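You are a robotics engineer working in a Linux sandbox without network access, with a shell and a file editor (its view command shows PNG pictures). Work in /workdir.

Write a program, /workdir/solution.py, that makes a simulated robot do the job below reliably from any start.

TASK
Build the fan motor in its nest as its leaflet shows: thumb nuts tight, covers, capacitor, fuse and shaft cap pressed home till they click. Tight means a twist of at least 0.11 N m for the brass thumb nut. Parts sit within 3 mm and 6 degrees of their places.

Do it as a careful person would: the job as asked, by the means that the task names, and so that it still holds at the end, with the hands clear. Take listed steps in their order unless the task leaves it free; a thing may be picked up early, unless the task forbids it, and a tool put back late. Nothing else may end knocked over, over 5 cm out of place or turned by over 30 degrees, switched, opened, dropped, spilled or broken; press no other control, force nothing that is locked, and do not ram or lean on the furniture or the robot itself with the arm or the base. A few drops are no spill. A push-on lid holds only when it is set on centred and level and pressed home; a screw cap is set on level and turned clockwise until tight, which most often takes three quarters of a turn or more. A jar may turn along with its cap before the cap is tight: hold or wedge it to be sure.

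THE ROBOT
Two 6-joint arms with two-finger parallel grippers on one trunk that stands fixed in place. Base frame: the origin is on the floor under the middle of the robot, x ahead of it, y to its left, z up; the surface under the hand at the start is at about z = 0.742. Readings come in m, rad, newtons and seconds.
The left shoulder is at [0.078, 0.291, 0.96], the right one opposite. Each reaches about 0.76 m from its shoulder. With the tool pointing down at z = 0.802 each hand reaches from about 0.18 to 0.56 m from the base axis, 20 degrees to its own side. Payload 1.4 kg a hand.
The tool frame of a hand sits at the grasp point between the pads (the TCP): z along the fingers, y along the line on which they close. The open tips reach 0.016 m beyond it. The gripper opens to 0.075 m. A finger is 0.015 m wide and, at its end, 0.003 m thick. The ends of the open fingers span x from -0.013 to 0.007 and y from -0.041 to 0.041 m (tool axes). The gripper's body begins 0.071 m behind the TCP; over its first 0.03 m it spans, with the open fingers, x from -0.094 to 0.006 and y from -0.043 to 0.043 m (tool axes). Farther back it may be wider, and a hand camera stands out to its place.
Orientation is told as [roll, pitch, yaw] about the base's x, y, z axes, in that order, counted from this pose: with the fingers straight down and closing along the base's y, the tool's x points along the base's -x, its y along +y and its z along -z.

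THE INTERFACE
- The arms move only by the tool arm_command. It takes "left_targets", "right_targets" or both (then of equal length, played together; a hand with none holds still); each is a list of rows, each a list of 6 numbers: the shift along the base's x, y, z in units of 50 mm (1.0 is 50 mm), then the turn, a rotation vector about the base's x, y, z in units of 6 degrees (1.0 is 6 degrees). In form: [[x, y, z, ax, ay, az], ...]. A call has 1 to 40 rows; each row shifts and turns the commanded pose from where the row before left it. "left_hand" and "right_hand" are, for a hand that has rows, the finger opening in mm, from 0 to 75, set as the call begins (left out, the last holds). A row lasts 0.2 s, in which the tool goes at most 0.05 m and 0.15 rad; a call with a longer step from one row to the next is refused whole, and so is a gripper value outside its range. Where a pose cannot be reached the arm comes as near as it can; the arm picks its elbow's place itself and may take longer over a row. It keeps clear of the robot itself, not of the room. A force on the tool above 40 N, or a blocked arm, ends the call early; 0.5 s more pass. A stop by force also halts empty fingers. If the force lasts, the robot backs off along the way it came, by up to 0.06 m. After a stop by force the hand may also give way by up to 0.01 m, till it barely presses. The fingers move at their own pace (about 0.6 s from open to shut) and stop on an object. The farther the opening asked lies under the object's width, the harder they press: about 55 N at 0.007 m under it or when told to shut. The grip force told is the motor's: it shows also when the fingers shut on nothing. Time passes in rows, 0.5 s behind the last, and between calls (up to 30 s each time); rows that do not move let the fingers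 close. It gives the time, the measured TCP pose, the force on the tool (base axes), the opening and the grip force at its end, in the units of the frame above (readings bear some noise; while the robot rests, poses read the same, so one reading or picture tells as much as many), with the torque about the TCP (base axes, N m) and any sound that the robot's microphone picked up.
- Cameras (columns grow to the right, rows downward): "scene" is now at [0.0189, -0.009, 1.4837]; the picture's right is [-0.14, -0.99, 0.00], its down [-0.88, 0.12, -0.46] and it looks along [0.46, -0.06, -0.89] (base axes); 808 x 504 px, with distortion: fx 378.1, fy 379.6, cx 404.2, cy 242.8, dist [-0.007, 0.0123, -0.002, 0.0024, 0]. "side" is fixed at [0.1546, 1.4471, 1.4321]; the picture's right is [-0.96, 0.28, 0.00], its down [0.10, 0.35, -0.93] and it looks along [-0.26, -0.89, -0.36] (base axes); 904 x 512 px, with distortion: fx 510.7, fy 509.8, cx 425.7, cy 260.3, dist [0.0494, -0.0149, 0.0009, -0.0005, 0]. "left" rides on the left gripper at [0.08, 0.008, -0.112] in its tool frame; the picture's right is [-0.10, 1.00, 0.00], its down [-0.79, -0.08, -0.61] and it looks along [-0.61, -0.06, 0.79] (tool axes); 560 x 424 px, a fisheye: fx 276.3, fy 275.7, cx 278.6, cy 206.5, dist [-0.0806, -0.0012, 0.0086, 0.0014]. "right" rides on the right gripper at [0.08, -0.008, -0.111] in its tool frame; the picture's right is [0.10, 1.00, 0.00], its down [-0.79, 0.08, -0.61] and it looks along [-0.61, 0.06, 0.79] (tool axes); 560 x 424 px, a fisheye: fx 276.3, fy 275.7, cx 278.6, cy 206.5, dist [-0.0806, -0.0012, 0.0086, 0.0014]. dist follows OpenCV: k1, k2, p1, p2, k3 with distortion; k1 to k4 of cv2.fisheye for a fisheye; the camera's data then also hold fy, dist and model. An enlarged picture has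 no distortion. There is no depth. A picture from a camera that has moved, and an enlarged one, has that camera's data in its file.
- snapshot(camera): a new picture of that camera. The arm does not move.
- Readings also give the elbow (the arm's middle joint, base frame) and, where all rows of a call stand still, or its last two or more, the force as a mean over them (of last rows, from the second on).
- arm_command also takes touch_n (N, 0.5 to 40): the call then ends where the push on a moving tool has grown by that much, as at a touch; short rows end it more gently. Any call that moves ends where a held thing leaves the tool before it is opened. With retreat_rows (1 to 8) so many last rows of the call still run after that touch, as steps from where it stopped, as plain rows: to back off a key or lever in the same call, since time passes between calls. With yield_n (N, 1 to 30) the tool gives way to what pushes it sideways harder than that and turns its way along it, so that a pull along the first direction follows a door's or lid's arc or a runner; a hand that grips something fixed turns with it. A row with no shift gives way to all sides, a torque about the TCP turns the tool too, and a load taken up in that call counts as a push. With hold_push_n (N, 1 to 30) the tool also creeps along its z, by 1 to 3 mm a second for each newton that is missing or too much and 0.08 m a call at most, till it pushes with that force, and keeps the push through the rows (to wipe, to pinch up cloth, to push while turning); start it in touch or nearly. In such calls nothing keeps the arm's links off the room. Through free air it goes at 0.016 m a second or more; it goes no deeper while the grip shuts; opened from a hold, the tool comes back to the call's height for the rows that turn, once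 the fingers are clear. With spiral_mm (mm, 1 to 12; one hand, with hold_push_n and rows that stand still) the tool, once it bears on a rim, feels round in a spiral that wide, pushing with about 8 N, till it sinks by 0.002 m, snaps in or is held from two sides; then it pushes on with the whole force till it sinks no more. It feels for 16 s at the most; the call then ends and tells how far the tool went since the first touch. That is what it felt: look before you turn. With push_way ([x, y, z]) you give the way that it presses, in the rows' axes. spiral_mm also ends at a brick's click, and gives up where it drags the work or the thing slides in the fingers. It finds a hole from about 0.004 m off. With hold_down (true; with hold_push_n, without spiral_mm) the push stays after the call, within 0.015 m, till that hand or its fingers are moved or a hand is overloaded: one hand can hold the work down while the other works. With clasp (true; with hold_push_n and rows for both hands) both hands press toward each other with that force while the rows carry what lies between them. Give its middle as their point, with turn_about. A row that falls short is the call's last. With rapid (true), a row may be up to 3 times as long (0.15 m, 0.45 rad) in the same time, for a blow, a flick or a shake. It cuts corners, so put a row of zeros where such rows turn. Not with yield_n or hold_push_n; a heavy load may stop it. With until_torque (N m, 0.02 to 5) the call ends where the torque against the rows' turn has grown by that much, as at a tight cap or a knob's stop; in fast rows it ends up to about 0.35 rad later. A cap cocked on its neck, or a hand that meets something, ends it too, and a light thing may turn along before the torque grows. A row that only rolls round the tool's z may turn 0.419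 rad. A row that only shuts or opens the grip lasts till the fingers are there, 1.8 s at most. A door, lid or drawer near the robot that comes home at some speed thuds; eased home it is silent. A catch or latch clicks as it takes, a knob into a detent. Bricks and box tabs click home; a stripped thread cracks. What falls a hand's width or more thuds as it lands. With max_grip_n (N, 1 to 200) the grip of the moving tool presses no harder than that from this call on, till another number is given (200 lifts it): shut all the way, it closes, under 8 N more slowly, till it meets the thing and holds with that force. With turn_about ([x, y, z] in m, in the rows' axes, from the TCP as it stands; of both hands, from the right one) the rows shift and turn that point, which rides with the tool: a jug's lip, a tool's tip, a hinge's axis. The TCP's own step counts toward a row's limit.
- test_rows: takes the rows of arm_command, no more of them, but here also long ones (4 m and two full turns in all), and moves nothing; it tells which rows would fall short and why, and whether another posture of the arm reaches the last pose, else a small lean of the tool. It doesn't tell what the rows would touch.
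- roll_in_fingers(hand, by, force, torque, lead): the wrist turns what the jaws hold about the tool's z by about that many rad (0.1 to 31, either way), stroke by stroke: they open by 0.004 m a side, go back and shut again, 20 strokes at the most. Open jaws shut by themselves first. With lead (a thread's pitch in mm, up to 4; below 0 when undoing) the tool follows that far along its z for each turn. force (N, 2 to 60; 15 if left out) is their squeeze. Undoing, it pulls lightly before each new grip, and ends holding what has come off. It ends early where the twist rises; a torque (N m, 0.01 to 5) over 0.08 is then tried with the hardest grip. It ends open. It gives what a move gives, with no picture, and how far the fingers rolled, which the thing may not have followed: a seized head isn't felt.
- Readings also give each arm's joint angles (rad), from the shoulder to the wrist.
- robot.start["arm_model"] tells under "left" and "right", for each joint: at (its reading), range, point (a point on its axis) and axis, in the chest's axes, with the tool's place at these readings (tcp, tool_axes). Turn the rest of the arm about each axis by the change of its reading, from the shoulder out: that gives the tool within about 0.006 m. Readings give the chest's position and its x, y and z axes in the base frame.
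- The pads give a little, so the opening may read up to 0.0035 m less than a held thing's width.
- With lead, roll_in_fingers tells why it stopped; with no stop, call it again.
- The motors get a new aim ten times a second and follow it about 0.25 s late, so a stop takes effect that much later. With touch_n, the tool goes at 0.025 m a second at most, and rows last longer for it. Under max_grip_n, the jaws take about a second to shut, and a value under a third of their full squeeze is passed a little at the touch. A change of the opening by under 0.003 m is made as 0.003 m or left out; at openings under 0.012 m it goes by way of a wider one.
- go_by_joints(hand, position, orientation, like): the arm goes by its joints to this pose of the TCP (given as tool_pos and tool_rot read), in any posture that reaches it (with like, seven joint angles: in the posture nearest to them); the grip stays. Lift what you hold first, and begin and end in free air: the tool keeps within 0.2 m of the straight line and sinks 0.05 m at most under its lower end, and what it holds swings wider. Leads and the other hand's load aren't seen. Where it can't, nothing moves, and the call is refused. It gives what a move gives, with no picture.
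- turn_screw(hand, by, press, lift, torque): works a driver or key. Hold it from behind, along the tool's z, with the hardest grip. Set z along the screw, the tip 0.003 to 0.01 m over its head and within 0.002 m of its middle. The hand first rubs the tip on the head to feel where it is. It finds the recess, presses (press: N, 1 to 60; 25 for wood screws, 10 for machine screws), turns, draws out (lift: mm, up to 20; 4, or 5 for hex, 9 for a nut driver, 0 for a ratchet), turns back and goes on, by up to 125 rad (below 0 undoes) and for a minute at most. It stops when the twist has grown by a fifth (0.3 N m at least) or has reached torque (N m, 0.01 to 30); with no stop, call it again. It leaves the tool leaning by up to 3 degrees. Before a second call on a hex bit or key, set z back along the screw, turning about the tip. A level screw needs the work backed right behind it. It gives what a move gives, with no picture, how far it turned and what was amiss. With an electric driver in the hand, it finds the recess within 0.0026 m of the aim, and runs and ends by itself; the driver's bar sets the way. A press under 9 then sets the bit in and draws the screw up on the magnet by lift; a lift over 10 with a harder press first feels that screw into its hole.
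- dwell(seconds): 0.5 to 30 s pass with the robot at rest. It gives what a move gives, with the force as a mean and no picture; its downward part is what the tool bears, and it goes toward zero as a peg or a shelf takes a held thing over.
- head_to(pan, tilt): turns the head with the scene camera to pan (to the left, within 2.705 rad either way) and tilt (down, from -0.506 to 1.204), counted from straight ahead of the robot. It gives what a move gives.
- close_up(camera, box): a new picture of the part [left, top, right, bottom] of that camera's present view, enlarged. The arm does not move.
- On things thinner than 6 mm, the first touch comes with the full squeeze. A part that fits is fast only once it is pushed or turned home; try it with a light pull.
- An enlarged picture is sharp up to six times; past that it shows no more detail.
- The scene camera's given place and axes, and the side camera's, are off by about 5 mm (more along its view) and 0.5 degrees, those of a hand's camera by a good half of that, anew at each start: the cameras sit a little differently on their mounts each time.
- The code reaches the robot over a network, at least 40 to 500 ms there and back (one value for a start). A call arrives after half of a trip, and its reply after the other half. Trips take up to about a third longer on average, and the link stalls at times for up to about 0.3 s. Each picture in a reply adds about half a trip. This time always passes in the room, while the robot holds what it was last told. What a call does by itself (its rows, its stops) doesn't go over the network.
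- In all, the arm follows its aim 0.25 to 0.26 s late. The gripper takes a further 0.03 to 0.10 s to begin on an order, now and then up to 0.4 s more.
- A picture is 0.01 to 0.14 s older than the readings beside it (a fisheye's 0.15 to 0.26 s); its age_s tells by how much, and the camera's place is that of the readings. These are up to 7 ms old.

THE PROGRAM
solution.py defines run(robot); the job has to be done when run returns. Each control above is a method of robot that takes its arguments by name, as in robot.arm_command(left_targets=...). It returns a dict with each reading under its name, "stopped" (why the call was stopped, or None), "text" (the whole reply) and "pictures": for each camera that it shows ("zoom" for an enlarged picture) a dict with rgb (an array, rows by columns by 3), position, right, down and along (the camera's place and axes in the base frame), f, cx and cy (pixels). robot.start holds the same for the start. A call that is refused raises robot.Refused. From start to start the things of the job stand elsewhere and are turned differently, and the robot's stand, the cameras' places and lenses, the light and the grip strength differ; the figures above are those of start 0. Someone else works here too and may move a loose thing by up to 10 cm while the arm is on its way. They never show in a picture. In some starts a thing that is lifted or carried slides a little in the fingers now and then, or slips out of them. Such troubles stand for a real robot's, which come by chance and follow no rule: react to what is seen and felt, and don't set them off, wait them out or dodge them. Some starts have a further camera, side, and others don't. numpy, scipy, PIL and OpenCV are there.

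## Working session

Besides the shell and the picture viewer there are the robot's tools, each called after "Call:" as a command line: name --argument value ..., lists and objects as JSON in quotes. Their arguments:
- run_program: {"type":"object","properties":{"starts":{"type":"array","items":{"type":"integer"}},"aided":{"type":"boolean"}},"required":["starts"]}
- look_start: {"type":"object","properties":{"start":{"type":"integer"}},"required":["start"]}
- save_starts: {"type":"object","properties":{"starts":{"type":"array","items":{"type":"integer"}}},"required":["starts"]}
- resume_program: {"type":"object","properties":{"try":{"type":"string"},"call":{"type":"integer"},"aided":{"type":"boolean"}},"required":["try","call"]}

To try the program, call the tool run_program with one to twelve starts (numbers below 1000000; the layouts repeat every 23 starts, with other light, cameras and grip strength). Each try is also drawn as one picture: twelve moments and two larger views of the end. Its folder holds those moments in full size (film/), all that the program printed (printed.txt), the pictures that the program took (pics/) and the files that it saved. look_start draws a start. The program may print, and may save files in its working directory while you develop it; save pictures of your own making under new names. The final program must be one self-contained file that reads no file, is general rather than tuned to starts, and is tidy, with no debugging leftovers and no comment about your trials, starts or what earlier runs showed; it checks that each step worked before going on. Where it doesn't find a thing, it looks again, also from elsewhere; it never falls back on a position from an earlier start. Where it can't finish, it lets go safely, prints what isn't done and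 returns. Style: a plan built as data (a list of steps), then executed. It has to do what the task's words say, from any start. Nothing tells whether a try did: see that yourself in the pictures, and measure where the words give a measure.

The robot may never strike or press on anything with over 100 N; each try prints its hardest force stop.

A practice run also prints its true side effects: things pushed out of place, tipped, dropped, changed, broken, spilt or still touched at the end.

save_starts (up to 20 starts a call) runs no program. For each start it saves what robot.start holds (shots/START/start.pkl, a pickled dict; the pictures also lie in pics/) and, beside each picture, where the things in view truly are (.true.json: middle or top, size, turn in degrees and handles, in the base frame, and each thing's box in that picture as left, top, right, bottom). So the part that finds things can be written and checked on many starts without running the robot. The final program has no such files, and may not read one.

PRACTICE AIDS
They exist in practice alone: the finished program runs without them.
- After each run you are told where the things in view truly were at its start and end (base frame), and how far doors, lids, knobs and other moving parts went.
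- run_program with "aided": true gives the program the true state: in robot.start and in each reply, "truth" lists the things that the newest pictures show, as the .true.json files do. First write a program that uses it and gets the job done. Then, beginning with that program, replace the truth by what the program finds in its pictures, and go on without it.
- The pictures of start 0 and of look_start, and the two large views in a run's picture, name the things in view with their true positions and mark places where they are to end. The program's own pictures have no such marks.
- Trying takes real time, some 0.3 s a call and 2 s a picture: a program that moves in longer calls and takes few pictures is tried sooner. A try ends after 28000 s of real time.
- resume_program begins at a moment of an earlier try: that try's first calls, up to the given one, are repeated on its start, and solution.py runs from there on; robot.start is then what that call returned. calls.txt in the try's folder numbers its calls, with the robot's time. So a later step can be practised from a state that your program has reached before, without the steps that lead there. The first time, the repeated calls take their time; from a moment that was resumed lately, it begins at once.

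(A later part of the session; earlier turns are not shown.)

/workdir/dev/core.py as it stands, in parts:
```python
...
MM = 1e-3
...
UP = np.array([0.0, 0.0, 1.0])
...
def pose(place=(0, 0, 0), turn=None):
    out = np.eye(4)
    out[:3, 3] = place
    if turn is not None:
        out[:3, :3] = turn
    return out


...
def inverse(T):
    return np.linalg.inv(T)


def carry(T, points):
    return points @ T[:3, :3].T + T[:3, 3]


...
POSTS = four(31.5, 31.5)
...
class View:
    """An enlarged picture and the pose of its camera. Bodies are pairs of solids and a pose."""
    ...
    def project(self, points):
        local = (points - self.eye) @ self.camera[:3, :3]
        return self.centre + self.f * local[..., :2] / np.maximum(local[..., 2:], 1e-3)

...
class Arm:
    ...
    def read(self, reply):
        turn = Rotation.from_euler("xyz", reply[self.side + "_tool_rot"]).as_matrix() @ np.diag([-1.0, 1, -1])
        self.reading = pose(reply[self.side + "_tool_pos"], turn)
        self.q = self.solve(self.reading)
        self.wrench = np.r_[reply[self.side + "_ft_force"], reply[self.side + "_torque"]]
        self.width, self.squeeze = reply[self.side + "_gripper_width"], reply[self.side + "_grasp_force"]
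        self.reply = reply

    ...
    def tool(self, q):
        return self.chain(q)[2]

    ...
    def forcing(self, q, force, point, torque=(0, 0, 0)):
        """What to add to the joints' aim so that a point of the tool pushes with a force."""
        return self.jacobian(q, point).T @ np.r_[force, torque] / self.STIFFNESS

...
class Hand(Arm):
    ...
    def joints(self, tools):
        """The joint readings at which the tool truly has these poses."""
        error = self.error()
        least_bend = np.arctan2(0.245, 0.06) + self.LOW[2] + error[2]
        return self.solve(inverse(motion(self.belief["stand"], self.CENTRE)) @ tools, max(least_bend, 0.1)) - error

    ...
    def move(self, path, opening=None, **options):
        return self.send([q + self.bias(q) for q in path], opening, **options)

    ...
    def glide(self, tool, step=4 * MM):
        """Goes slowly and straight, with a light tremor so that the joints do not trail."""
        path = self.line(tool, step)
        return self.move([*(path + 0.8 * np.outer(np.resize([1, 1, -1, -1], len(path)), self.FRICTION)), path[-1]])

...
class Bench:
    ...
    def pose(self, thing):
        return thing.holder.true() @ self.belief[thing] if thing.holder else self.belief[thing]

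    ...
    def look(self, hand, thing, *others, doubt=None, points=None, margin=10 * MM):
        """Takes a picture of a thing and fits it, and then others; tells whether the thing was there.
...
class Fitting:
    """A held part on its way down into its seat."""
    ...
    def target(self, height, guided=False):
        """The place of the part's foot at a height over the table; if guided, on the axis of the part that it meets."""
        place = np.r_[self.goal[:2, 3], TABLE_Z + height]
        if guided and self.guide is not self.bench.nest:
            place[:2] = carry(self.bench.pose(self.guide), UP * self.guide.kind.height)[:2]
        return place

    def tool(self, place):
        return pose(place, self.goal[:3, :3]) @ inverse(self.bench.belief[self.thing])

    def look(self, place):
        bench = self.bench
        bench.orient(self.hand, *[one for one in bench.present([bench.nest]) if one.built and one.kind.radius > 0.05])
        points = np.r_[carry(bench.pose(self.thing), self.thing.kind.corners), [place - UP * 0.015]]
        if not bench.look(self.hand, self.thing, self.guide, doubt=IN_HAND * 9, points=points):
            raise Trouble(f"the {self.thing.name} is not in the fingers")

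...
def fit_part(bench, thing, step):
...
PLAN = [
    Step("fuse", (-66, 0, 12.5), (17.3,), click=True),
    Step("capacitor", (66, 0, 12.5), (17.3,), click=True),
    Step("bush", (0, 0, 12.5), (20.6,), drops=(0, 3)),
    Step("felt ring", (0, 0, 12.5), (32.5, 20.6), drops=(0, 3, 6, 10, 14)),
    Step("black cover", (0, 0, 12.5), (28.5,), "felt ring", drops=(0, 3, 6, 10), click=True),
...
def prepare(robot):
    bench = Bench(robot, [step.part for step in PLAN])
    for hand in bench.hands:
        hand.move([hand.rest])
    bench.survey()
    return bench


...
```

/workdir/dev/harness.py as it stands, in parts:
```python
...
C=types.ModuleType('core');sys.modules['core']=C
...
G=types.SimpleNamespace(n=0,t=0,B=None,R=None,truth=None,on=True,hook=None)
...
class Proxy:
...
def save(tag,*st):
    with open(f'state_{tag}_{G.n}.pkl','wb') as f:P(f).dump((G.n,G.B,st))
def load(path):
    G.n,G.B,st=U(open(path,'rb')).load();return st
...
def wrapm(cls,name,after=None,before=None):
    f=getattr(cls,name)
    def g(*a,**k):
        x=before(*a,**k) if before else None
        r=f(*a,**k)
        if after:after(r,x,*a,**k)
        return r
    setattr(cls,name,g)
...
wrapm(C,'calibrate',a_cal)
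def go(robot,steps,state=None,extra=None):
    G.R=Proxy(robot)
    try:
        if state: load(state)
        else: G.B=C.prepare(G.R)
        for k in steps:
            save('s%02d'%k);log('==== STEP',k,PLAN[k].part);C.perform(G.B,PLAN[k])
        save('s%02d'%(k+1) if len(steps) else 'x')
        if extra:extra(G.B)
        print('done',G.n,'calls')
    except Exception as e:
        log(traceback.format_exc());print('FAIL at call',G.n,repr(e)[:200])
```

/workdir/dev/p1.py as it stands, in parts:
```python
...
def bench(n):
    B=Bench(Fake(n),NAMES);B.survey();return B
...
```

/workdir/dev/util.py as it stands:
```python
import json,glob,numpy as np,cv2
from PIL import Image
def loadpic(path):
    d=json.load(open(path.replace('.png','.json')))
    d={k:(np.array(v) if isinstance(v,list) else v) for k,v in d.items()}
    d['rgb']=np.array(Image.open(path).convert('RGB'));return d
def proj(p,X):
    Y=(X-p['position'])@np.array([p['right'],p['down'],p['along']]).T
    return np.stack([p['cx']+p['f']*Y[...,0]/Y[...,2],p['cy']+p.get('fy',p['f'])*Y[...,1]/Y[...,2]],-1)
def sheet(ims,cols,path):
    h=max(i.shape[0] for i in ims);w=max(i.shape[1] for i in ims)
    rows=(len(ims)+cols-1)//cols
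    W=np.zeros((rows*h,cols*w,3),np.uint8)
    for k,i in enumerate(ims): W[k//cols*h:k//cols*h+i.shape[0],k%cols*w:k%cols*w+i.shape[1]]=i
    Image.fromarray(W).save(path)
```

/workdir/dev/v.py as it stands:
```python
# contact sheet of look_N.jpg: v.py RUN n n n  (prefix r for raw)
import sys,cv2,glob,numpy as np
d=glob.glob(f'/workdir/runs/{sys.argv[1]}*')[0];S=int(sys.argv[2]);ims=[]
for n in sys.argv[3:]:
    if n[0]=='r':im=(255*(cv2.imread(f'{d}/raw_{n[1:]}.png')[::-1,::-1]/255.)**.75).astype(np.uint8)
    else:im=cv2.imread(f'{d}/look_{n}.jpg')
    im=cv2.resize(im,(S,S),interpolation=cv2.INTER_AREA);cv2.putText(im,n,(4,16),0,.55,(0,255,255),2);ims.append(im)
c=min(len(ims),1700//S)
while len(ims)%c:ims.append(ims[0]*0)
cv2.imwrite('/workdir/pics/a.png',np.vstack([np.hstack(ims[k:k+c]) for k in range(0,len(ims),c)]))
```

```bash
cd /workdir/runs/010_start0 && head -75 log.txt | cut -c1-170
```

```text
6 6s SURVEY lost []
6 6s ==== STEP 2 bush
6 6s PLAN bush left pitch 16>16 final True cost 2.9 open 30 goal at [ 0.  -0.  12.5] tilt [-0.  0.] yaw -0.0
7 18s   l calibrate.settle 14 tcp [107.7 514.2 999.4] F [ 0.  -0.3 -0.4] w75.1 g0
8 18s mount True 0.96 [-1.9 -1.   4.5  3.8 -8.   3.4]
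9 26s   l travel.settle 33 tcp [315.1 135.7 969.4] F [0.1 0.2 0.3] w49.9 g0
10 26s    see nest ok sup 0.90 n753 d [ -5.5  20.6 -11.9] [4.  2.1 0.9] 
11 31s   l travel.settle 22 tcp [410.7 164.5 937.4] F [ 0.6 -0.5  0.2] w49.9 g0
12 31s    see nest ok sup 0.93 n757 d [ 0.5 -1.9 -0.6] [ 0.2 -0.3 -0.2] 
13 38s   l travel.settle 29 tcp [295.3  -8.8 936.7] F [ 0.6 -0.1  0.2] w49.9 g0
14 38s    see nest ok sup 0.90 n593 d [-0.6 -0.7  0.7] [-0.2  0.3 -0.1] 
14 38s offsets left [  6.4 -10.4   8.5 -58.7 -34.9  19.8] trim [ 0.4 -1.   1.8 -2.6 -0.   0.3]
14 38s PLAN bush left pitch 16>16 final True cost 2.9 open 30 goal at [ 0.  -0.  12.5] tilt [-0. -0.] yaw 0.0
15 45s   l travel.settle 28 tcp [529.3 221.7 804.1] F [ 0.5 -0.2  0.2] w29.9 g0
16 45s    see bush ok sup 0.87 n148 d [-1.3 -4.7  0.7] [ 0.  -1.3 -0.1] at [-198.2   93.8   -0. ] tilt [ 0.  -0.2] yaw 89.8
17 48s   l take.settle 14 tcp [525.1 219.3 801.8] F [-0.8 -0.4  0.1] w29.9 g0
18 48s    see bush ok sup 0.84 n123 d [0.1 1.2 0. ] [ 0.  -0.3  0. ] at [-198.5   93.5   -0. ] tilt [ 0.  -0.4] yaw 89.7
19 51s   l take.glide 10 tcp [535.7 216.7 774.8] F [-0.9  1.1  0.5] w29.9 g0
20 52s   l home_in.nudge 2 tcp [534.8 217.7 770.6] F [-0.7  0.   1.3] w29.9 g0
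21 54s   l take.grip 2 tcp [536.2 217.7 770.4] F [-0.7  1.1  0.4] w14.8 g33
22 58s   l take.settle 18 at [-198.8   93.8   33. ] tilt [ 0.1 -0.2] yaw 89.5 F [ 2.2 -0.3 -0.3] w14.8 g32
23 58s    see bush ok sup 0.69 n155 d [ 0.8 -0.2  0.1] [ 0.  -0.6 -0. ] at [-198.6   94.7   33.1] tilt [ 0.1 -0.8] yaw 89.5
24 65s   l travel.settle 30 at [-0.5 -0.2 33.3] tilt [ 0.1 -0. ] yaw 60.2 F [ 0.9 -0.3  0.3] w14.8 g32
25 65s    see nest ok sup 0.83 n490 d [-1.7 -2.2  0.4] [-0.  -0.1  0.2] 
26 65s    see bush ok sup 0.65 n96 d [0.1 0.1 0.2] [-0.8 -1.2  0. ] at [-2.5  1.7 33.1] tilt [-0.7 -1.1] yaw 60.1
26 65s    see nest ok sup 0.68 n412 d [0.  0.2 0.2] [-0.   0.1  0.1] 
27 69s   l line_up.settle 14 at [-1.5 -0.7 27.4] tilt [0.2 0.2] yaw 60.0 F [-0.9  0.8 -1.4] w14.8 g32
28 69s    see nest ok sup 0.84 n487 d [-0.2 -0.3  0. ] [-0.  -0.1 -0. ] 
29 69s    see bush ok sup 0.65 n76 d [ 0.1 -0.1 -0.1] [ 0. -0. -0.] at [-1.7 -0.5 27.3] tilt [0.2 0.2] yaw 60.0
29 69s    see nest ok sup 0.65 n376 d [-0.1  0.2  0.2] [0.  0.1 0. ] 
30 70s   l home_in.nudge 2 at [ 1.6  1.3 25.8] tilt [-0.4 -0.1] yaw 60.0 F [-0.2 -0.5  0.6] w14.8 g33
31 71s   l home_in.nudge 2 at [-0.4  0.5 22.4] tilt [0.1 0.1] yaw 60.0 F [-1.1  0.2 -0.5] w14.8 g32
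32 72s   l home_in.nudge 2 at [-0.6  0.1 22. ] tilt [-0.1  0.4] yaw 60.0 F [-1.7  1.3  0.6] w14.8 g32
33 73s   l home_in.nudge 2 at [ 0.8 -0.6 22.5] tilt [-0.1  0.3] yaw 59.9 F [ 0.  -0.3 -0.3] w14.8 g32
34 74s   l home_in.nudge 2 at [-0.1 -0.2 22.6] tilt [-0.1  0.2] yaw 59.9 F [ 0.3  0.  -0.8] w14.8 g32
35 74s    see nest ok sup 0.84 n493 d [0.2 0.1 0. ] [ 0.  -0.1  0. ] 
36 74s    see bush ok sup 0.64 n66 d [ 0.1 -0.   0. ] [ 0. -0. -0.] at [ 0.  -0.3 22.5] tilt [-0.   0.3] yaw 59.9
36 74s    see nest ok sup 0.64 n369 d [-0.1  0.3  0.4] [-0.   0.1  0.1] 
37 76s   l home_in.nudge 2 at [-0.2 -0.2 22.2] tilt [0.2 0.2] yaw 60.0 F [ 0.8 -0.4 -0.9] w14.8 g32
38 77s   l home_in.nudge 2 at [-0.7  1.4 22.8] tilt [ 0.1 -0.1] yaw 60.1 F [ 1.8 -1.8 -1.3] w14.8 g32
39 78s   l home_in.nudge 2 at [-0.3 -0.2 22.2] tilt [0.1 0.2] yaw 59.9 F [ 0.4 -0.4 -0.3] w14.8 g32
40 78s   l home_in.nudge 2 at [ 0.3  0.7 22.3] tilt [-0.2  0.2] yaw 60.0 F [-0.8  1.8  0.4] w14.8 g32
41 79s   l home_in.nudge 2 at [ 0.6 -0.8 22.5] tilt [-0.1  0.4] yaw 59.8 F [-1.1  0.9  0.2] w14.8 g32
42 80s   l enter.nudge 2 at [ 0.6  0.3 21.6] tilt [0.1 0.1] yaw 59.8 F [-1.5  2.4  1.9] w14.8 g32
43 82s   l enter.glide 5 at [-0.3  1.1 19.5] tilt [-0.2 -0.2] yaw 60.0 F [-1.7  1.9  5. ] w14.8 g32
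44 87s   l enter.wiggle 22 at [ 0.7  1.7 19.2] tilt [-0.2 -0.4] yaw 60.0 F [-0.6  0.5  3.6] w14.8 g32
45 88s   l enter.glide 3 at [-1.   0.9 20.5] tilt [ 0.  -0.1] yaw 60.0 F [-0.3  0.7 -2.5] w14.8 g32
46 89s   l home_in.nudge 2 at [-0.7  0.6 21.2] tilt [-0.2 -0. ] yaw 60.0 F [ 2.  -0.9 -2.8] w14.8 g32
47 90s   l home_in.nudge 2 at [ 0.6 -0.4 21.1] tilt [-0.1  0.1] yaw 59.9 F [ 1.5 -0.7 -2.5] w14.8 g33
48 91s   l home_in.nudge 2 at [ 0.2  0.1 21.2] tilt [ 0.  -0.1] yaw 59.9 F [-0.4  0.5 -2.8] w14.8 g32
49 92s   l home_in.nudge 2 at [-1.4  0.7 21.2] tilt [ 0.  -0.1] yaw 60.0 F [ 0.5 -2.2 -2.3] w14.8 g33
50 93s   l home_in.nudge 2 at [-0.3  0.3 21.9] tilt [-0.1  0.1] yaw 60.0 F [ 2.4 -1.5 -3. ] w14.8 g32
51 94s   l home_in.nudge 2 at [ 0.2 -0.2 21.7] tilt [-0.1  0.1] yaw 59.9 F [ 1.3 -0.5 -3.2] w14.8 g32
52 95s   l home_in.nudge 2 at [ 0.1 -0.1 23.4] tilt [ 0.  -0.1] yaw 60.0 F [ 2.9 -1.2 -2.2] w14.8 g32
53 96s   l home_in.nudge 2 at [-0.1 -0.6 22.9] tilt [0.2 0. ] yaw 60.0 F [ 1.1 -0.3 -1.1] w14.8 g32
54 97s   l home_in.nudge 2 at [-0.3 -0.1 20.2] tilt [0.2 0.1] yaw 60.0 F [-1.3  0.9 -1.4] w14.8 g32
55 98s   l home_in.nudge 2 at [-0.3  0.1 20.7] tilt [ 0.1 -0.1] yaw 60.0 F [-0.8  0.3 -2.5] w14.8 g32
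56 99s   l enter.nudge 2 at [-0.1  0.2 19.9] tilt [ 0.1 -0.1] yaw 60.0 F [-1.9  0.9  1.8] w14.8 g32
57 100s   l enter.glide 5 at [-0.2  0.2 19.7] tilt [-0.1 -0.2] yaw 60.1 F [-0.2  0.4  4.6] w14.8 g32
58 105s   l enter.wiggle 22 at [ 1.   1.3 19.4] tilt [-0.2 -0.6] yaw 60.0 F [-2.5  0.8  5.5] w14.8 g32
59 106s   l enter.glide 3 at [ 0.4  1.1 19.9] tilt [-0.3 -0.4] yaw 60.1 F [-0.1  0.7 -1.6] w14.8 g32
60 107s   l home_in.nudge 2 at [ 0.5 -0.  20.7] tilt [-0.1 -0.3] yaw 60.0 F [-0.8  0.7 -2.7] w14.8 g32
61 108s   l home_in.nudge 2 at [ 0.   0.1 22.7] tilt [-0.1 -0.2] yaw 60.0 F [ 3.9 -2.1 -2.9] w14.8 g33
62 110s   l home_in.nudge 2 at [ 0.9  1.7 22.4] tilt [-0.3 -0.5] yaw 60.1 F [-0.1 -0.5 -2.5] w14.8 g32
63 110s   l home_in.nudge 2 at [ 1.2  0.1 21.9] tilt [-0.4 -0.1] yaw 60.0 F [ 1.6 -0.9 -1.8] w14.8 g32
64 111s   l home_in.nudge 2 at [ 0.4  0.9 22.1] tilt [-0.2 -0.3] yaw 60.1 F [ 0.  -0.5 -3. ] w14.8 g32
65 112s   l home_in.nudge 2 at [ 1.1  0.1 22. ] tilt [-0.3 -0.2] yaw 60.0 F [ 2.2 -1.5 -3.3] w14.8 g32
66 113s   l home_in.nudge 2 at [-0.2  0.9 22.8] tilt [-0.1 -0.3] yaw 60.1 F [ 2.  -2.  -2.9] w14.8 g32
67 114s   l home_in.nudge 2 at [ 0.4  0.1 22. ] tilt [-0.2 -0.1] yaw 60.0 F [ 0.9 -0.8 -0.4] w14.8 g32
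68 115s   l home_in.nudge 2 at [ 0.5  0.1 22.2] tilt [-0.2 -0.2] yaw 60.0 F [ 1.5  0.  -2.7] w14.8 g32
69 116s   l enter.nudge 2 at [ 0.1  0.7 19.7] tilt [0.  0.1] yaw 60.1 F [0.7 0.1 0.8] w14.8 g33
70 118s   l enter.glide 5 at [ 0.8  0.1 19.4] tilt [-0.1 -0.2] yaw 60.0 F [-2.2  0.6  3.9] w14.8 g32
71 123s   l enter.wiggle 22 at [ 2.2  1.1 19.5] tilt [-0.2 -0.4] yaw 60.0 F [ 0.9 -0.5  4.7] w14.8 g32
72 124s   l enter.glide 3 at [ 1.2  0.5 20.1] tilt [-0.2 -0.2] yaw 59.9 F [ 2.1 -0.9  0.1] w14.8 g32
73 125s   l home_in.nudge 2 at [-0.8  1.1 20.1] tilt [ 0.1 -0.2] yaw 60.2 F [ 0.6 -1.8 -3.4] w14.8 g32
```

```bash
cd /workdir && python dev/v.py 010 560 16 23 35 36 r36 r23; grep -E "wiggle" runs/010_start0/log.txt | cut -c1-120
```

```text
44 87s   l enter.wiggle 22 at [ 0.7  1.7 19.2] tilt [-0.2 -0.4] yaw 60.0 F [-0.6  0.5  3.6] w14.8 g32
58 105s   l enter.wiggle 22 at [ 1.   1.3 19.4] tilt [-0.2 -0.6] yaw 60.0 F [-2.5  0.8  5.5] w14.8 g32
71 123s   l enter.wiggle 22 at [ 2.2  1.1 19.5] tilt [-0.2 -0.4] yaw 60.0 F [ 0.9 -0.5  4.7] w14.8 g32
85 141s   l enter.wiggle 22 at [ 1.6  1.4 19.5] tilt [-0.6 -0.8] yaw 60.0 F [-1.6  0.7  2.6] w14.8 g32
99 159s   l enter.wiggle 22 at [ 2.2  1.1 19.3] tilt [-0.4 -1. ] yaw 60.0 F [ 1.2 -0.5  5.7] w14.8 g33
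107 172s   l enter.wiggle 22 at [ 1.4  2.  19.3] tilt [-0.2 -0.8] yaw 60.1 F [1.  0.5 3.9] w14.8 g32
121 190s   l enter.wiggle 22 at [ 1.4  2.1 18.8] tilt [-0.5 -1.1] yaw 60.0 F [-1.   1.3  2.8] w14.8 g32
134 207s   l enter.wiggle 22 at [ 2.4  1.5 18.7] tilt [-0.3 -0.6] yaw 59.9 F [-2.6  0.6  3.7] w14.8 g32
147 225s   l enter.wiggle 22 at [ 1.1  2.4 18.8] tilt [-0.5 -0.6] yaw 60.2 F [-2.5  0.6  4.7] w14.8 g33
161 243s   l enter.wiggle 22 at [ 7.5  2.3 20.4] tilt [-1.8 -1.4] yaw 59.8 F [ 1.  -0.4  6. ] w14.8 g32
166 253s   l enter.wiggle 22 at [ 9.8 12.9 20.4] tilt [-1.8 -3.3] yaw 60.1 F [ 0.5 -0.2  1.6] w14.8 g32
180 271s   l enter.wiggle 22 at [-0.3  0.9 18.2] tilt [-0.5 -0.9] yaw 59.8 F [-0.4  0.   4.1] w14.8 g31
194 290s   l enter.wiggle 22 at [ 3.2  0.4 19.7] tilt [-1.  -0.8] yaw 59.9 F [0.  1.6 6. ] w14.8 g32
208 308s   l enter.wiggle 22 at [ 6.6  8.9 20.3] tilt [-1.8 -2.1] yaw 60.1 F [-1.2  0.1  2. ] w14.8 g32
```

View /workdir/pics/a.png

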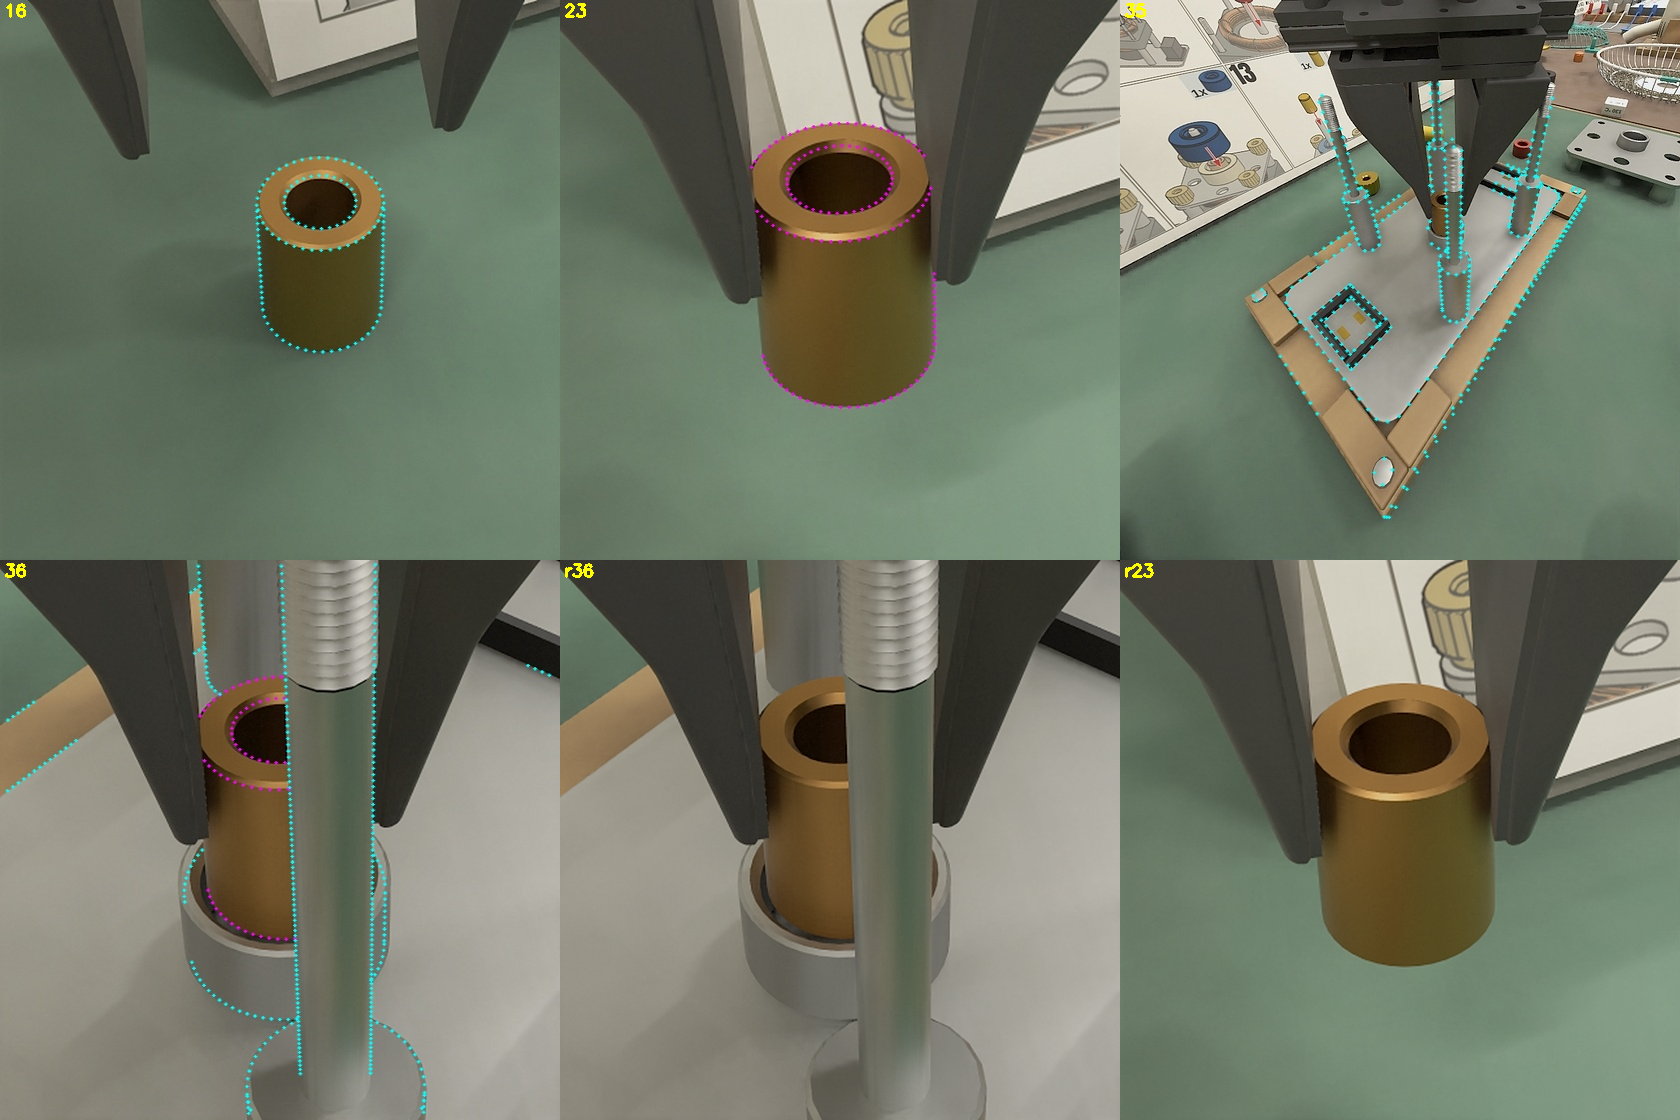

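```bash
cd /workdir && python - <<'E'
s=open('dev/harness.py').read()
s=s.replace('''def go(robot,steps,state=None,extra=None):
    G.R=Proxy(robot)
    try:
        if state: load(state)
        else: G.B=C.prepare(G.R)
        for k in steps:
''','''wrapm(C,'fetch',lambda p,x,B,t,*a,**k:save('f%02d'%G.k,t,p))
def go(robot,steps,state=None,extra=None):
    G.R=Proxy(robot);k=-1
    try:
        if state:
            import glob
            st=load(glob.glob(f'/workdir/runs/{state[0]}*/state_*_{state[1]}.pkl')[0])
            if st:
                k=G.k=steps[0];steps=steps[1:];f=C.fetch
                def once(*a,**kw): C.fetch=f;return st[1]
                C.fetch=once;C.fit_part(G.B,st[0],PLAN[k])
        else: G.B=C.prepare(G.R)
        for k in steps:
            G.k=k
''').replace("save('s%02d'%(k+1) if len(steps) else 'x')","save('s%02d'%(k+1))")
open('dev/harness.py','w').write(s)
E
cat > solution.py <<'E'
import sys;sys.path.insert(0,'/workdir/dev')
from harness import *
def enter(self,gate,depth,guided):
    hand=self.hand;pt=self.bench.belief[self.thing][:3,3]
    deep=self.tool(self.target(depth-4*MM));hand.glide(deep,2*MM)
    self.look(self.target(gate))
    q=hand.joints(self.tool(self.target(depth)))
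    for f in (5,8,12,16,20,25):
        hand.move([q+hand.forcing(q,-UP*f,pt)]*2)
    self.look(self.target(gate))
    hand.move([q+hand.forcing(q,-UP*f,pt) for f in(15,8,2)])
    C.Fitting.enter=old
old=C.Fitting.enter;C.Fitting.enter=enter
def run(robot): go(robot,[2,3],('010',6))
E
```

```text
(no output)
```

Call:
resume_program --try "010_start0" --call 6

```text
start 0: the program ran to its end; ended at 113 s after 57 calls; force stops 1, the hardest at 41 N; side effects: none; picture: runs/011_start0/film.png
truly, at the start (base frame, m): stator middle [0.415, 0.197, 0.763], turned 93.0 degrees; rotor middle [0.228, -0.089, 0.809], turned 179.0 degrees; front motor shield middle [0.378, -0.149, 0.756], turned -91.0 degrees; bronze bush middle [0.33, 0.227, 0.752], turned -24.0 degrees; felt ring middle [0.327, 0.165, 0.75], turned 34.0 degrees; red spacer middle [0.456, -0.113, 0.748], turned -16.0 degrees; bronze bush middle [0.535, 0.214, 0.752], turned -158.0 degrees; felt ring middle [0.258, 0.174, 0.75], turned -10.0 degrees; red spacer middle [0.49, 0.253, 0.748], turned -175.0 degrees; brass thumb nut middle [0.524, 0.01, 0.749], turned 156.0 degrees; brass thumb nut middle [0.532, -0.271, 0.749], turned -44.0 degrees; brass thumb nut middle [0.5, -0.114, 0.749], turned 82.0 degrees; brass thumb nut middle [0.311, -0.07, 0.749], turned 128.0 degrees; black bearing cover middle [0.31, 0.086, 0.754], turned -167.0 degrees; blue bearing cover middle [0.259, -0.18, 0.754], turned 12.0 degrees; black capacitor middle [0.289, 0.002, 0.751], turned 65.0 degrees
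truly, at the end (base frame, m): stator middle [0.415, 0.197, 0.763], turned 93.0 degrees; rotor middle [0.228, -0.089, 0.809], turned 179.0 degrees; front motor shield middle [0.378, -0.149, 0.756], turned -91.0 degrees; bronze bush middle [0.33, 0.227, 0.752], turned -24.0 degrees; felt ring middle [0.327, 0.165, 0.75], turned 32.0 degrees; red spacer middle [0.456, -0.113, 0.748], turned -16.0 degrees; bronze bush middle [0.471, 0.015, 0.763], turned 82.0 degrees; felt ring middle [0.258, 0.174, 0.75], turned -10.0 degrees; red spacer middle [0.49, 0.253, 0.748], turned -175.0 degrees; brass thumb nut middle [0.524, 0.01, 0.749], turned 156.0 degrees; brass thumb nut middle [0.532, -0.271, 0.749], turned -44.0 degrees; brass thumb nut middle [0.5, -0.114, 0.749], turned 82.0 degrees; brass thumb nut middle [0.311, -0.07, 0.749], turned 128.0 degrees; black bearing cover middle [0.31, 0.086, 0.754], turned -167.0 degrees; blue bearing cover middle [0.259, -0.18, 0.754], turned 12.0 degrees; black capacitor middle [0.289, 0.002, 0.751], turned 65.0 degrees
FAIL at call 63 Trouble('the fingers did not close on the felt ring')
```

```bash
cd /workdir && grep -v "^ \|^Tra" runs/011_start0/log.txt | tail -48 | cut -c1-150
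```

```text
27 56s    see bush ok sup 0.66 n159 d [ 0.6 -0.1  0.4] [-0.1 -0.4 -0. ] at [-196.7   92.6   33.5] tilt [-0.3 -1. ] yaw 89.8
28 62s   l travel.settle 30 at [ 2.3  0.3 34.6] tilt [ 0.1 -0.1] yaw 60.0 F [ 0.  -1.  -0.2] w14.8 g32
29 62s    see nest ok sup 0.83 n499 d [-1.2 -1.2  0.4] [ 0.1 -0.1  0.2] 
30 62s    see bush ok sup 0.68 n77 d [ 0.1 -0.1 -0.2] [0.4 0.4 0. ] at [ 1.1  1.4 34. ] tilt [0.4 0.4] yaw 59.8
30 62s    see nest ok sup 0.71 n420 d [0.  0.1 0. ] [-0.1  0.1  0.1] 
31 66s   l line_up.settle 14 at [ 1.5 -0.1 29.4] tilt [0.2 0.2] yaw 60.0 F [-1.4  0.4 -0.3] w14.8 g32
32 66s    see nest ok sup 0.85 n491 d [-0.6 -0.5  0. ] [ 0. -0. -0.] 
33 66s    see bush ok sup 0.63 n65 d [ 0. -0. -0.] [ 0. -0. -0.] at [ 1.   0.5 29.4] tilt [0.2 0.1] yaw 60.0
33 66s    see nest ok sup 0.68 n388 d [-0.   0.1  0.1] [0.  0.1 0. ] 
34 70s   l enter.glide 12 at [ 1.9  2.8 22.6] tilt [-0.6 -0.7] yaw 60.1 F [-2.7  0.8  5. ] w14.8 g32
35 70s    see nest ok sup 0.85 n502 d [ 0.5  0.8 -0.8] [0.  0.  0.1] 
36 70s    see bush ok sup 0.66 n69 d [ 0.1 -0.   0. ] [-0. -0.  0.] at [ 2.8  2.4 23.3] tilt [-0.7 -0.8] yaw 60.0
36 70s    see nest ok sup 0.69 n387 d [-0.1  0.2  0.3] [ 0.   0.1 -0. ] 
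37 71s   l run.enter 2 at [ 1.8  2.5 22.7] tilt [-0.7 -0.6] yaw 60.1 F [-3.1  1.6  7.6] w14.8 g32
38 72s   l run.enter 2 at [ 2.2  1.9 22.5] tilt [-0.6 -0.7] yaw 60.1 F [-1.3  0.9 11.9] w14.8 g32
39 73s   l run.enter 2 at [ 1.   1.8 21.9] tilt [-0.6 -0.5] yaw 60.2 F [-1.8  1.  15.1] w14.8 g32
40 74s   l run.enter 2 at [ 0.2  0.7 20.2] tilt [-0.4 -0.3] yaw 60.1 F [-2.5  1.5 17.3] w14.8 g33
41 75s   l run.enter 2 at [-1.6 -1.6 16.4] tilt [-0.2  0.3] yaw 60.2 F [-1.   1.6 19.5] w15.4 g37
42 76s STOPPED stopped in row 1 (left hand): the force on the tool passed its limit at 41 N (the readings are from after the stop); the commanded pose
42 76s   l run.enter 2 at [-3.2 -4.  10.7] tilt [0.2 0.9] yaw 60.1 F [-0.3  0.8  3.4] w14.8 g33
43 76s    see nest ok sup 0.83 n452 d [-0.4 -0.3 -0.2] [ 0.  -0.1 -0.1] 
44 76s    see bush NO sup 0.36 n61 d [-0.  -0.4  0.5] [ 0.1 -0.1 -0. ] at [-3.5 -3.7 10.9] tilt [0.2 0.9] yaw 60.2
44 76s    see bush ok sup 0.53 n73 d [ 1.8 -2.3  5.7] [-8.8 -9.9  0.1] at [ 0.4 -0.1 16.6] tilt [-8.6 -8.9] yaw 60.7
44 76s    see nest ok sup 0.77 n329 d [-0.6  0.7  0.9] [-0.1  0.2  0. ] 
45 77s   l run.enter 3 at [ 0.4  0.5 16.5] tilt [-8.5 -9.2] yaw 60.7 F [-0.2 -1.   1.6] w14.8 g32
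46 79s   l run.glide 4 at [ 0.   7.1 23.3] tilt [-1.1 -1.8] yaw 60.5 F [-2.4  1.9 -0.1] w14.8 g32
47 80s   l fit_part.let_go 2 tcp [451.5  23.  790.5] F [ 1.8 -1.3 -0.1] w14.8 g32
48 81s   l let_go.grip 2 tcp [452.   23.  792.6] F [ 2.  -1.3  0.4] w22.9 g0
49 83s   l let_go.glide 10 tcp [454.8  25.2 826.7] F [ 2.3 -2.5  0. ] w22.9 g0
50 87s   l fit_part.settle 14 tcp [458.7  27.7 836. ] F [-0.8  0.4 -0.3] w22.9 g0
51 87s    see nest ok sup 0.87 n403 d [-0.9 -0.4  1.4] [-0.1 -0.1  0. ] 
52 87s    see bush ok sup 0.53 n84 d [-1.8  3.2 -2. ] [-2.7 -1.7 -0. ] at [-2.6 -1.4 10.5] tilt [-2.8 -1.7] yaw 60.1
52 87s ==== STEP 3 felt ring
52 87s PLAN felt ring left pitch -16>-16 final True cost 8.9 open 50 goal at [-0.   0.1 22.5] tilt [-0.  0.] yaw 0.0
53 98s   l travel.settle 26 tcp [333.7 161.  806.5] F [-2.   1.6 -0.7] w49.9 g0
54 98s    see felt ring ok sup 0.99 n222 d [-1.2 -0.6 -0.1] [-0.4  0.  -0. ] at [-151.  -115.5    0. ] tilt [-0.3  0.4] yaw 89.7
55 101s   l take.settle 14 tcp [334.9 156.4 805.3] F [ 0.9 -0.2 -0.3] w49.9 g0
56 101s    see felt ring ok sup 0.98 n230 d [0.5 0.2 0.1] [-0.1 -0.1  0. ] at [-151.2 -115.5    0. ] tilt [-0.3  0.4] yaw 89.7
57 104s   l take.glide 11 tcp [333.9 166.3 776.1] F [ 0.5 -0.4  0. ] w49.9 g0
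58 105s   l home_in.nudge 2 tcp [331.9 165.5 771.5] F [ 0.7 -0.2  0.5] w49.9 g0
59 106s   l home_in.nudge 2 tcp [330.9 166.8 768.6] F [0.1 0.4 0. ] w49.9 g0
60 108s   l take.grip 2 tcp [330.9 166.6 768.3] F [ 0.  -0.8  0.8] w26.4 g4
61 110s   l take.let_go 2 tcp [331.  166.7 768.3] F [ 1.  -1.1 -1.1] w26.1 g8
62 111s   l let_go.grip 2 tcp [329.9 167.3 767.9] F [ 1.1 -1.  -1.3] w50.2 g0
63 113s   l let_go.glide 10 tcp [329.4 168.3 801. ] F [-0.7  0.4 -1.3] w50.2 g0
63 113s Traceback (most recent call last):
core.Trouble: the fingers did not close on the felt ring
```

```bash
cd /workdir && python dev/v.py 011 420 33 36 r44 44 r52 52 r51 56
```

```text
(no output)
```

View /workdir/pics/a.png

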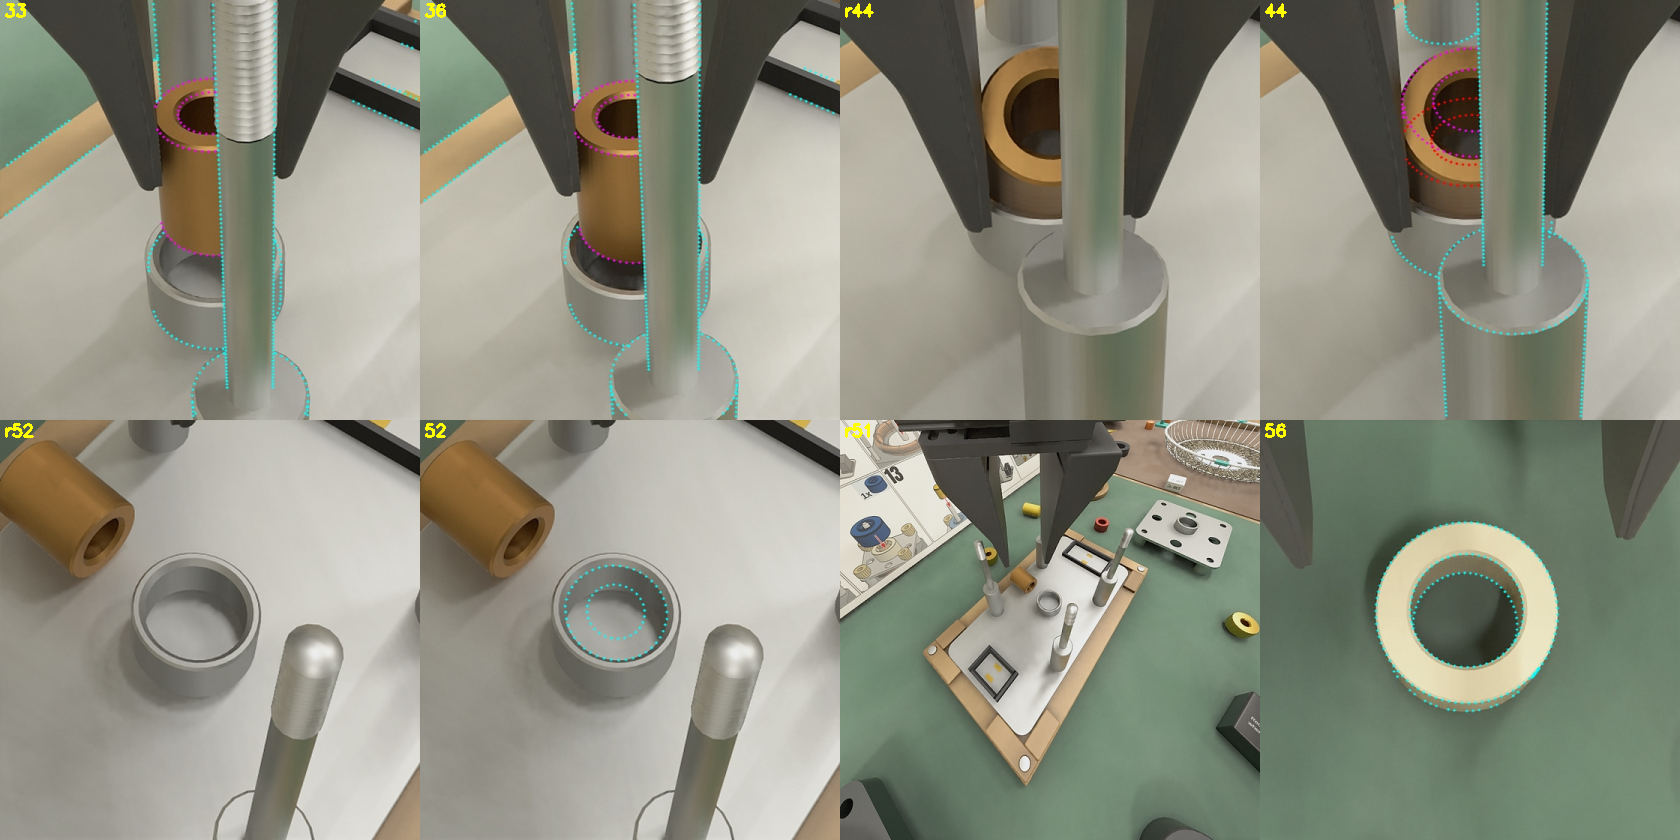

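```bash
cd /workdir && cat > dev/ld.py <<'E'
import sys,os,glob;sys.path.insert(0,'/workdir/dev')
os.makedirs('/tmp/ld',exist_ok=True);os.chdir('/tmp/ld')
from harness import *
from util import sheet
def rd(r): return glob.glob(f'/workdir/runs/{r}*')[0]
def st(r,n): s=load(glob.glob(f'{rd(r)}/state_*_{n}.pkl')[0]);return G.B,s
def vw(r,n):
    p,cam,tool,w,name,T=pickle.load(open(f'{rd(r)}/v_{n}.pkl','rb'));p['rgb']=cv2.imread(f'{rd(r)}/raw_{n}.png')[...,::-1].copy()
    return View(p,cam),tool,w,name,T
E
cat > /tmp/t.py <<'E'
exec(open('/workdir/dev/ld.py').read())
B,_=st('010',6);N=B.pose(B.nest);print(N[:3,3]*1e3)
for r,n in(('010',36),('011',36),('011',44)):
    V,tool,w,name,T=vw(r,n)
    print(r,n,carry(inverse(tool)@N,np.array([(x,y,100.5) for x,y in POSTS])*MM).ravel()*1e3,'held',(inverse(tool)@T)[:3,3]*1e3)
E
python /tmp/t.py; python dev/v.py 011 840 r35 r43
```

```text
[446.8  17.5 742.5]
010 36 [-58.8  -0.  -36.7 -15.7  44.6 -47.8  27.6   0.1 -58.5 -15.5 -44.5 -47.4] held [ 3.8  0.1 28.4]
011 36 [-58.2   0.3 -32.8 -15.5  44.6 -46.2  26.9  -0.1 -59.1 -15.8 -44.5 -45.7] held [ 3.8  0.1 29.3]
011 44 [-67.9  -1.1 -44.4 -25.1  43.5 -56.8  18.   -1.  -67.9 -24.7 -45.6 -55.6] held [ 3.7  0.1 29.3]
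```

View /workdir/pics/a.png

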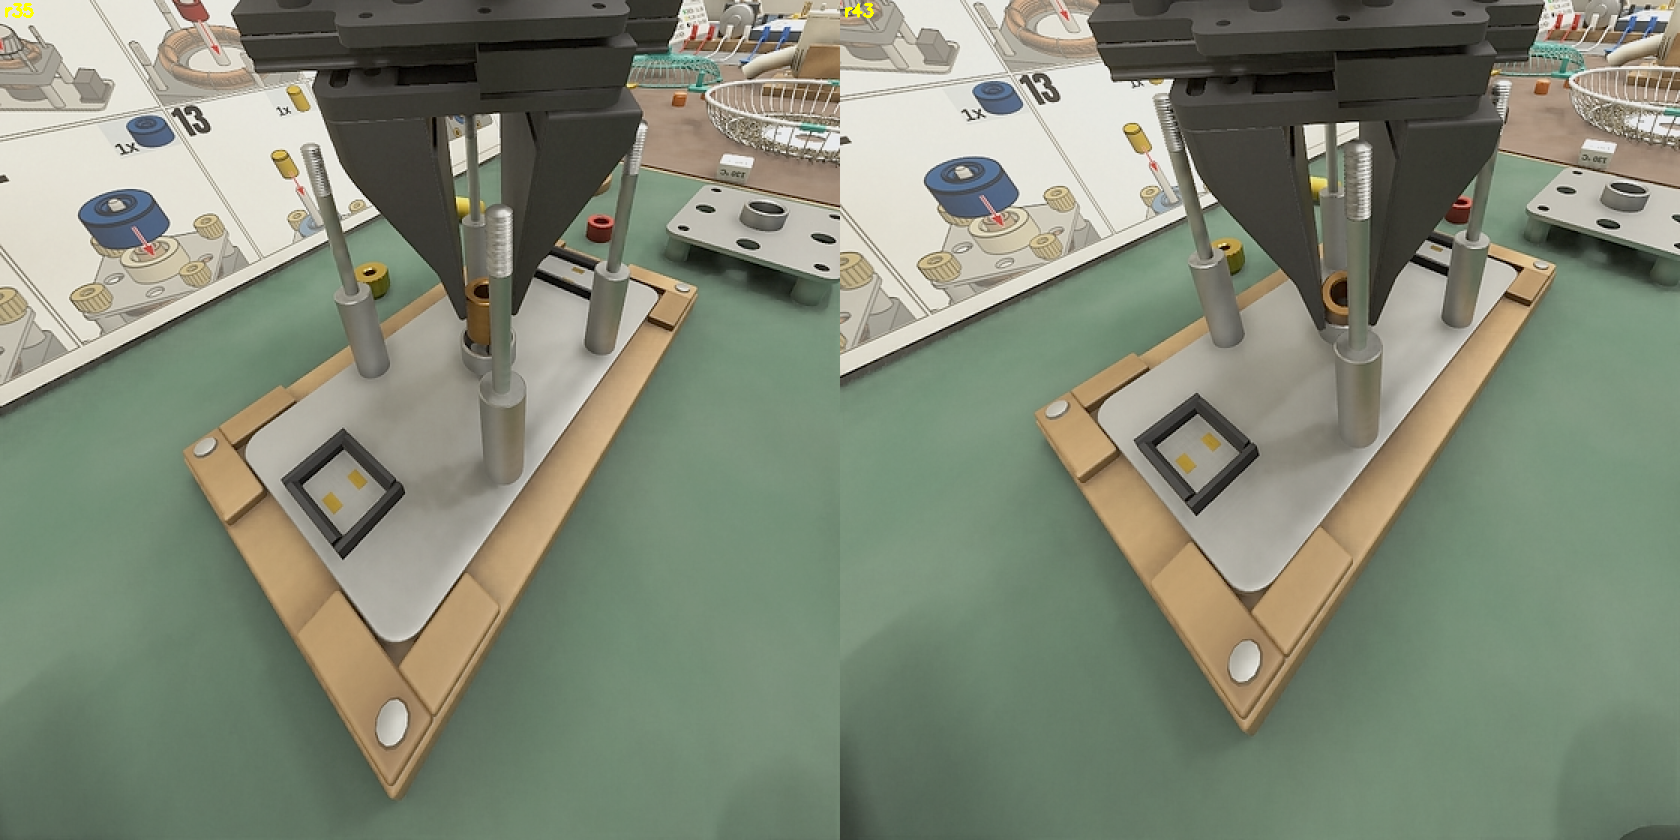

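```bash
cd /workdir && cat > /tmp/t.py <<'E'
exec(open('/workdir/dev/ld.py').read())
B,_=st('010',6);N=B.pose(B.nest)
ims=[]
def circ(V,im,T,r,z,col,k):
    a=np.linspace(0,2*np.pi,40,endpoint=False)
    for u in V.project(carry(T,np.c_[r*np.cos(a),r*np.sin(a),0*a+z]*MM)):cv2.circle(im,tuple(int(round(((x+.5)*k-.5)*16)) for x in u),20,col,-1,cv2.LINE_AA,4)
for r,n in(('011',52),('010',36),('011',36)):
    V,tool,w,name,T=vw(r,n);k=3
    im=cv2.resize((255*(V.rgb/255.)**.75).astype(np.uint8),None,fx=k,fy=k,interpolation=cv2.INTER_CUBIC)
    circ(V,im,N,10.1,20.6,(255,0,0),k);circ(V,im,N,8.7,20.6,(0,255,0),k);circ(V,im,N,10.1,12.5,(0,0,255),k);circ(V,im,N,8.5,12.5,(255,255,0),k)
    u=(V.project(carry(N,UP*.018))*k).astype(int);s=280
    ims.append(np.pad(im,((s,s),(s,s),(0,0)))[u[1]:u[1]+2*s,u[0]:u[0]+2*s][::-1,::-1])
sheet(ims,3,'/workdir/pics/a.png')
E
python /tmp/t.py
```

```text
(no output)
```

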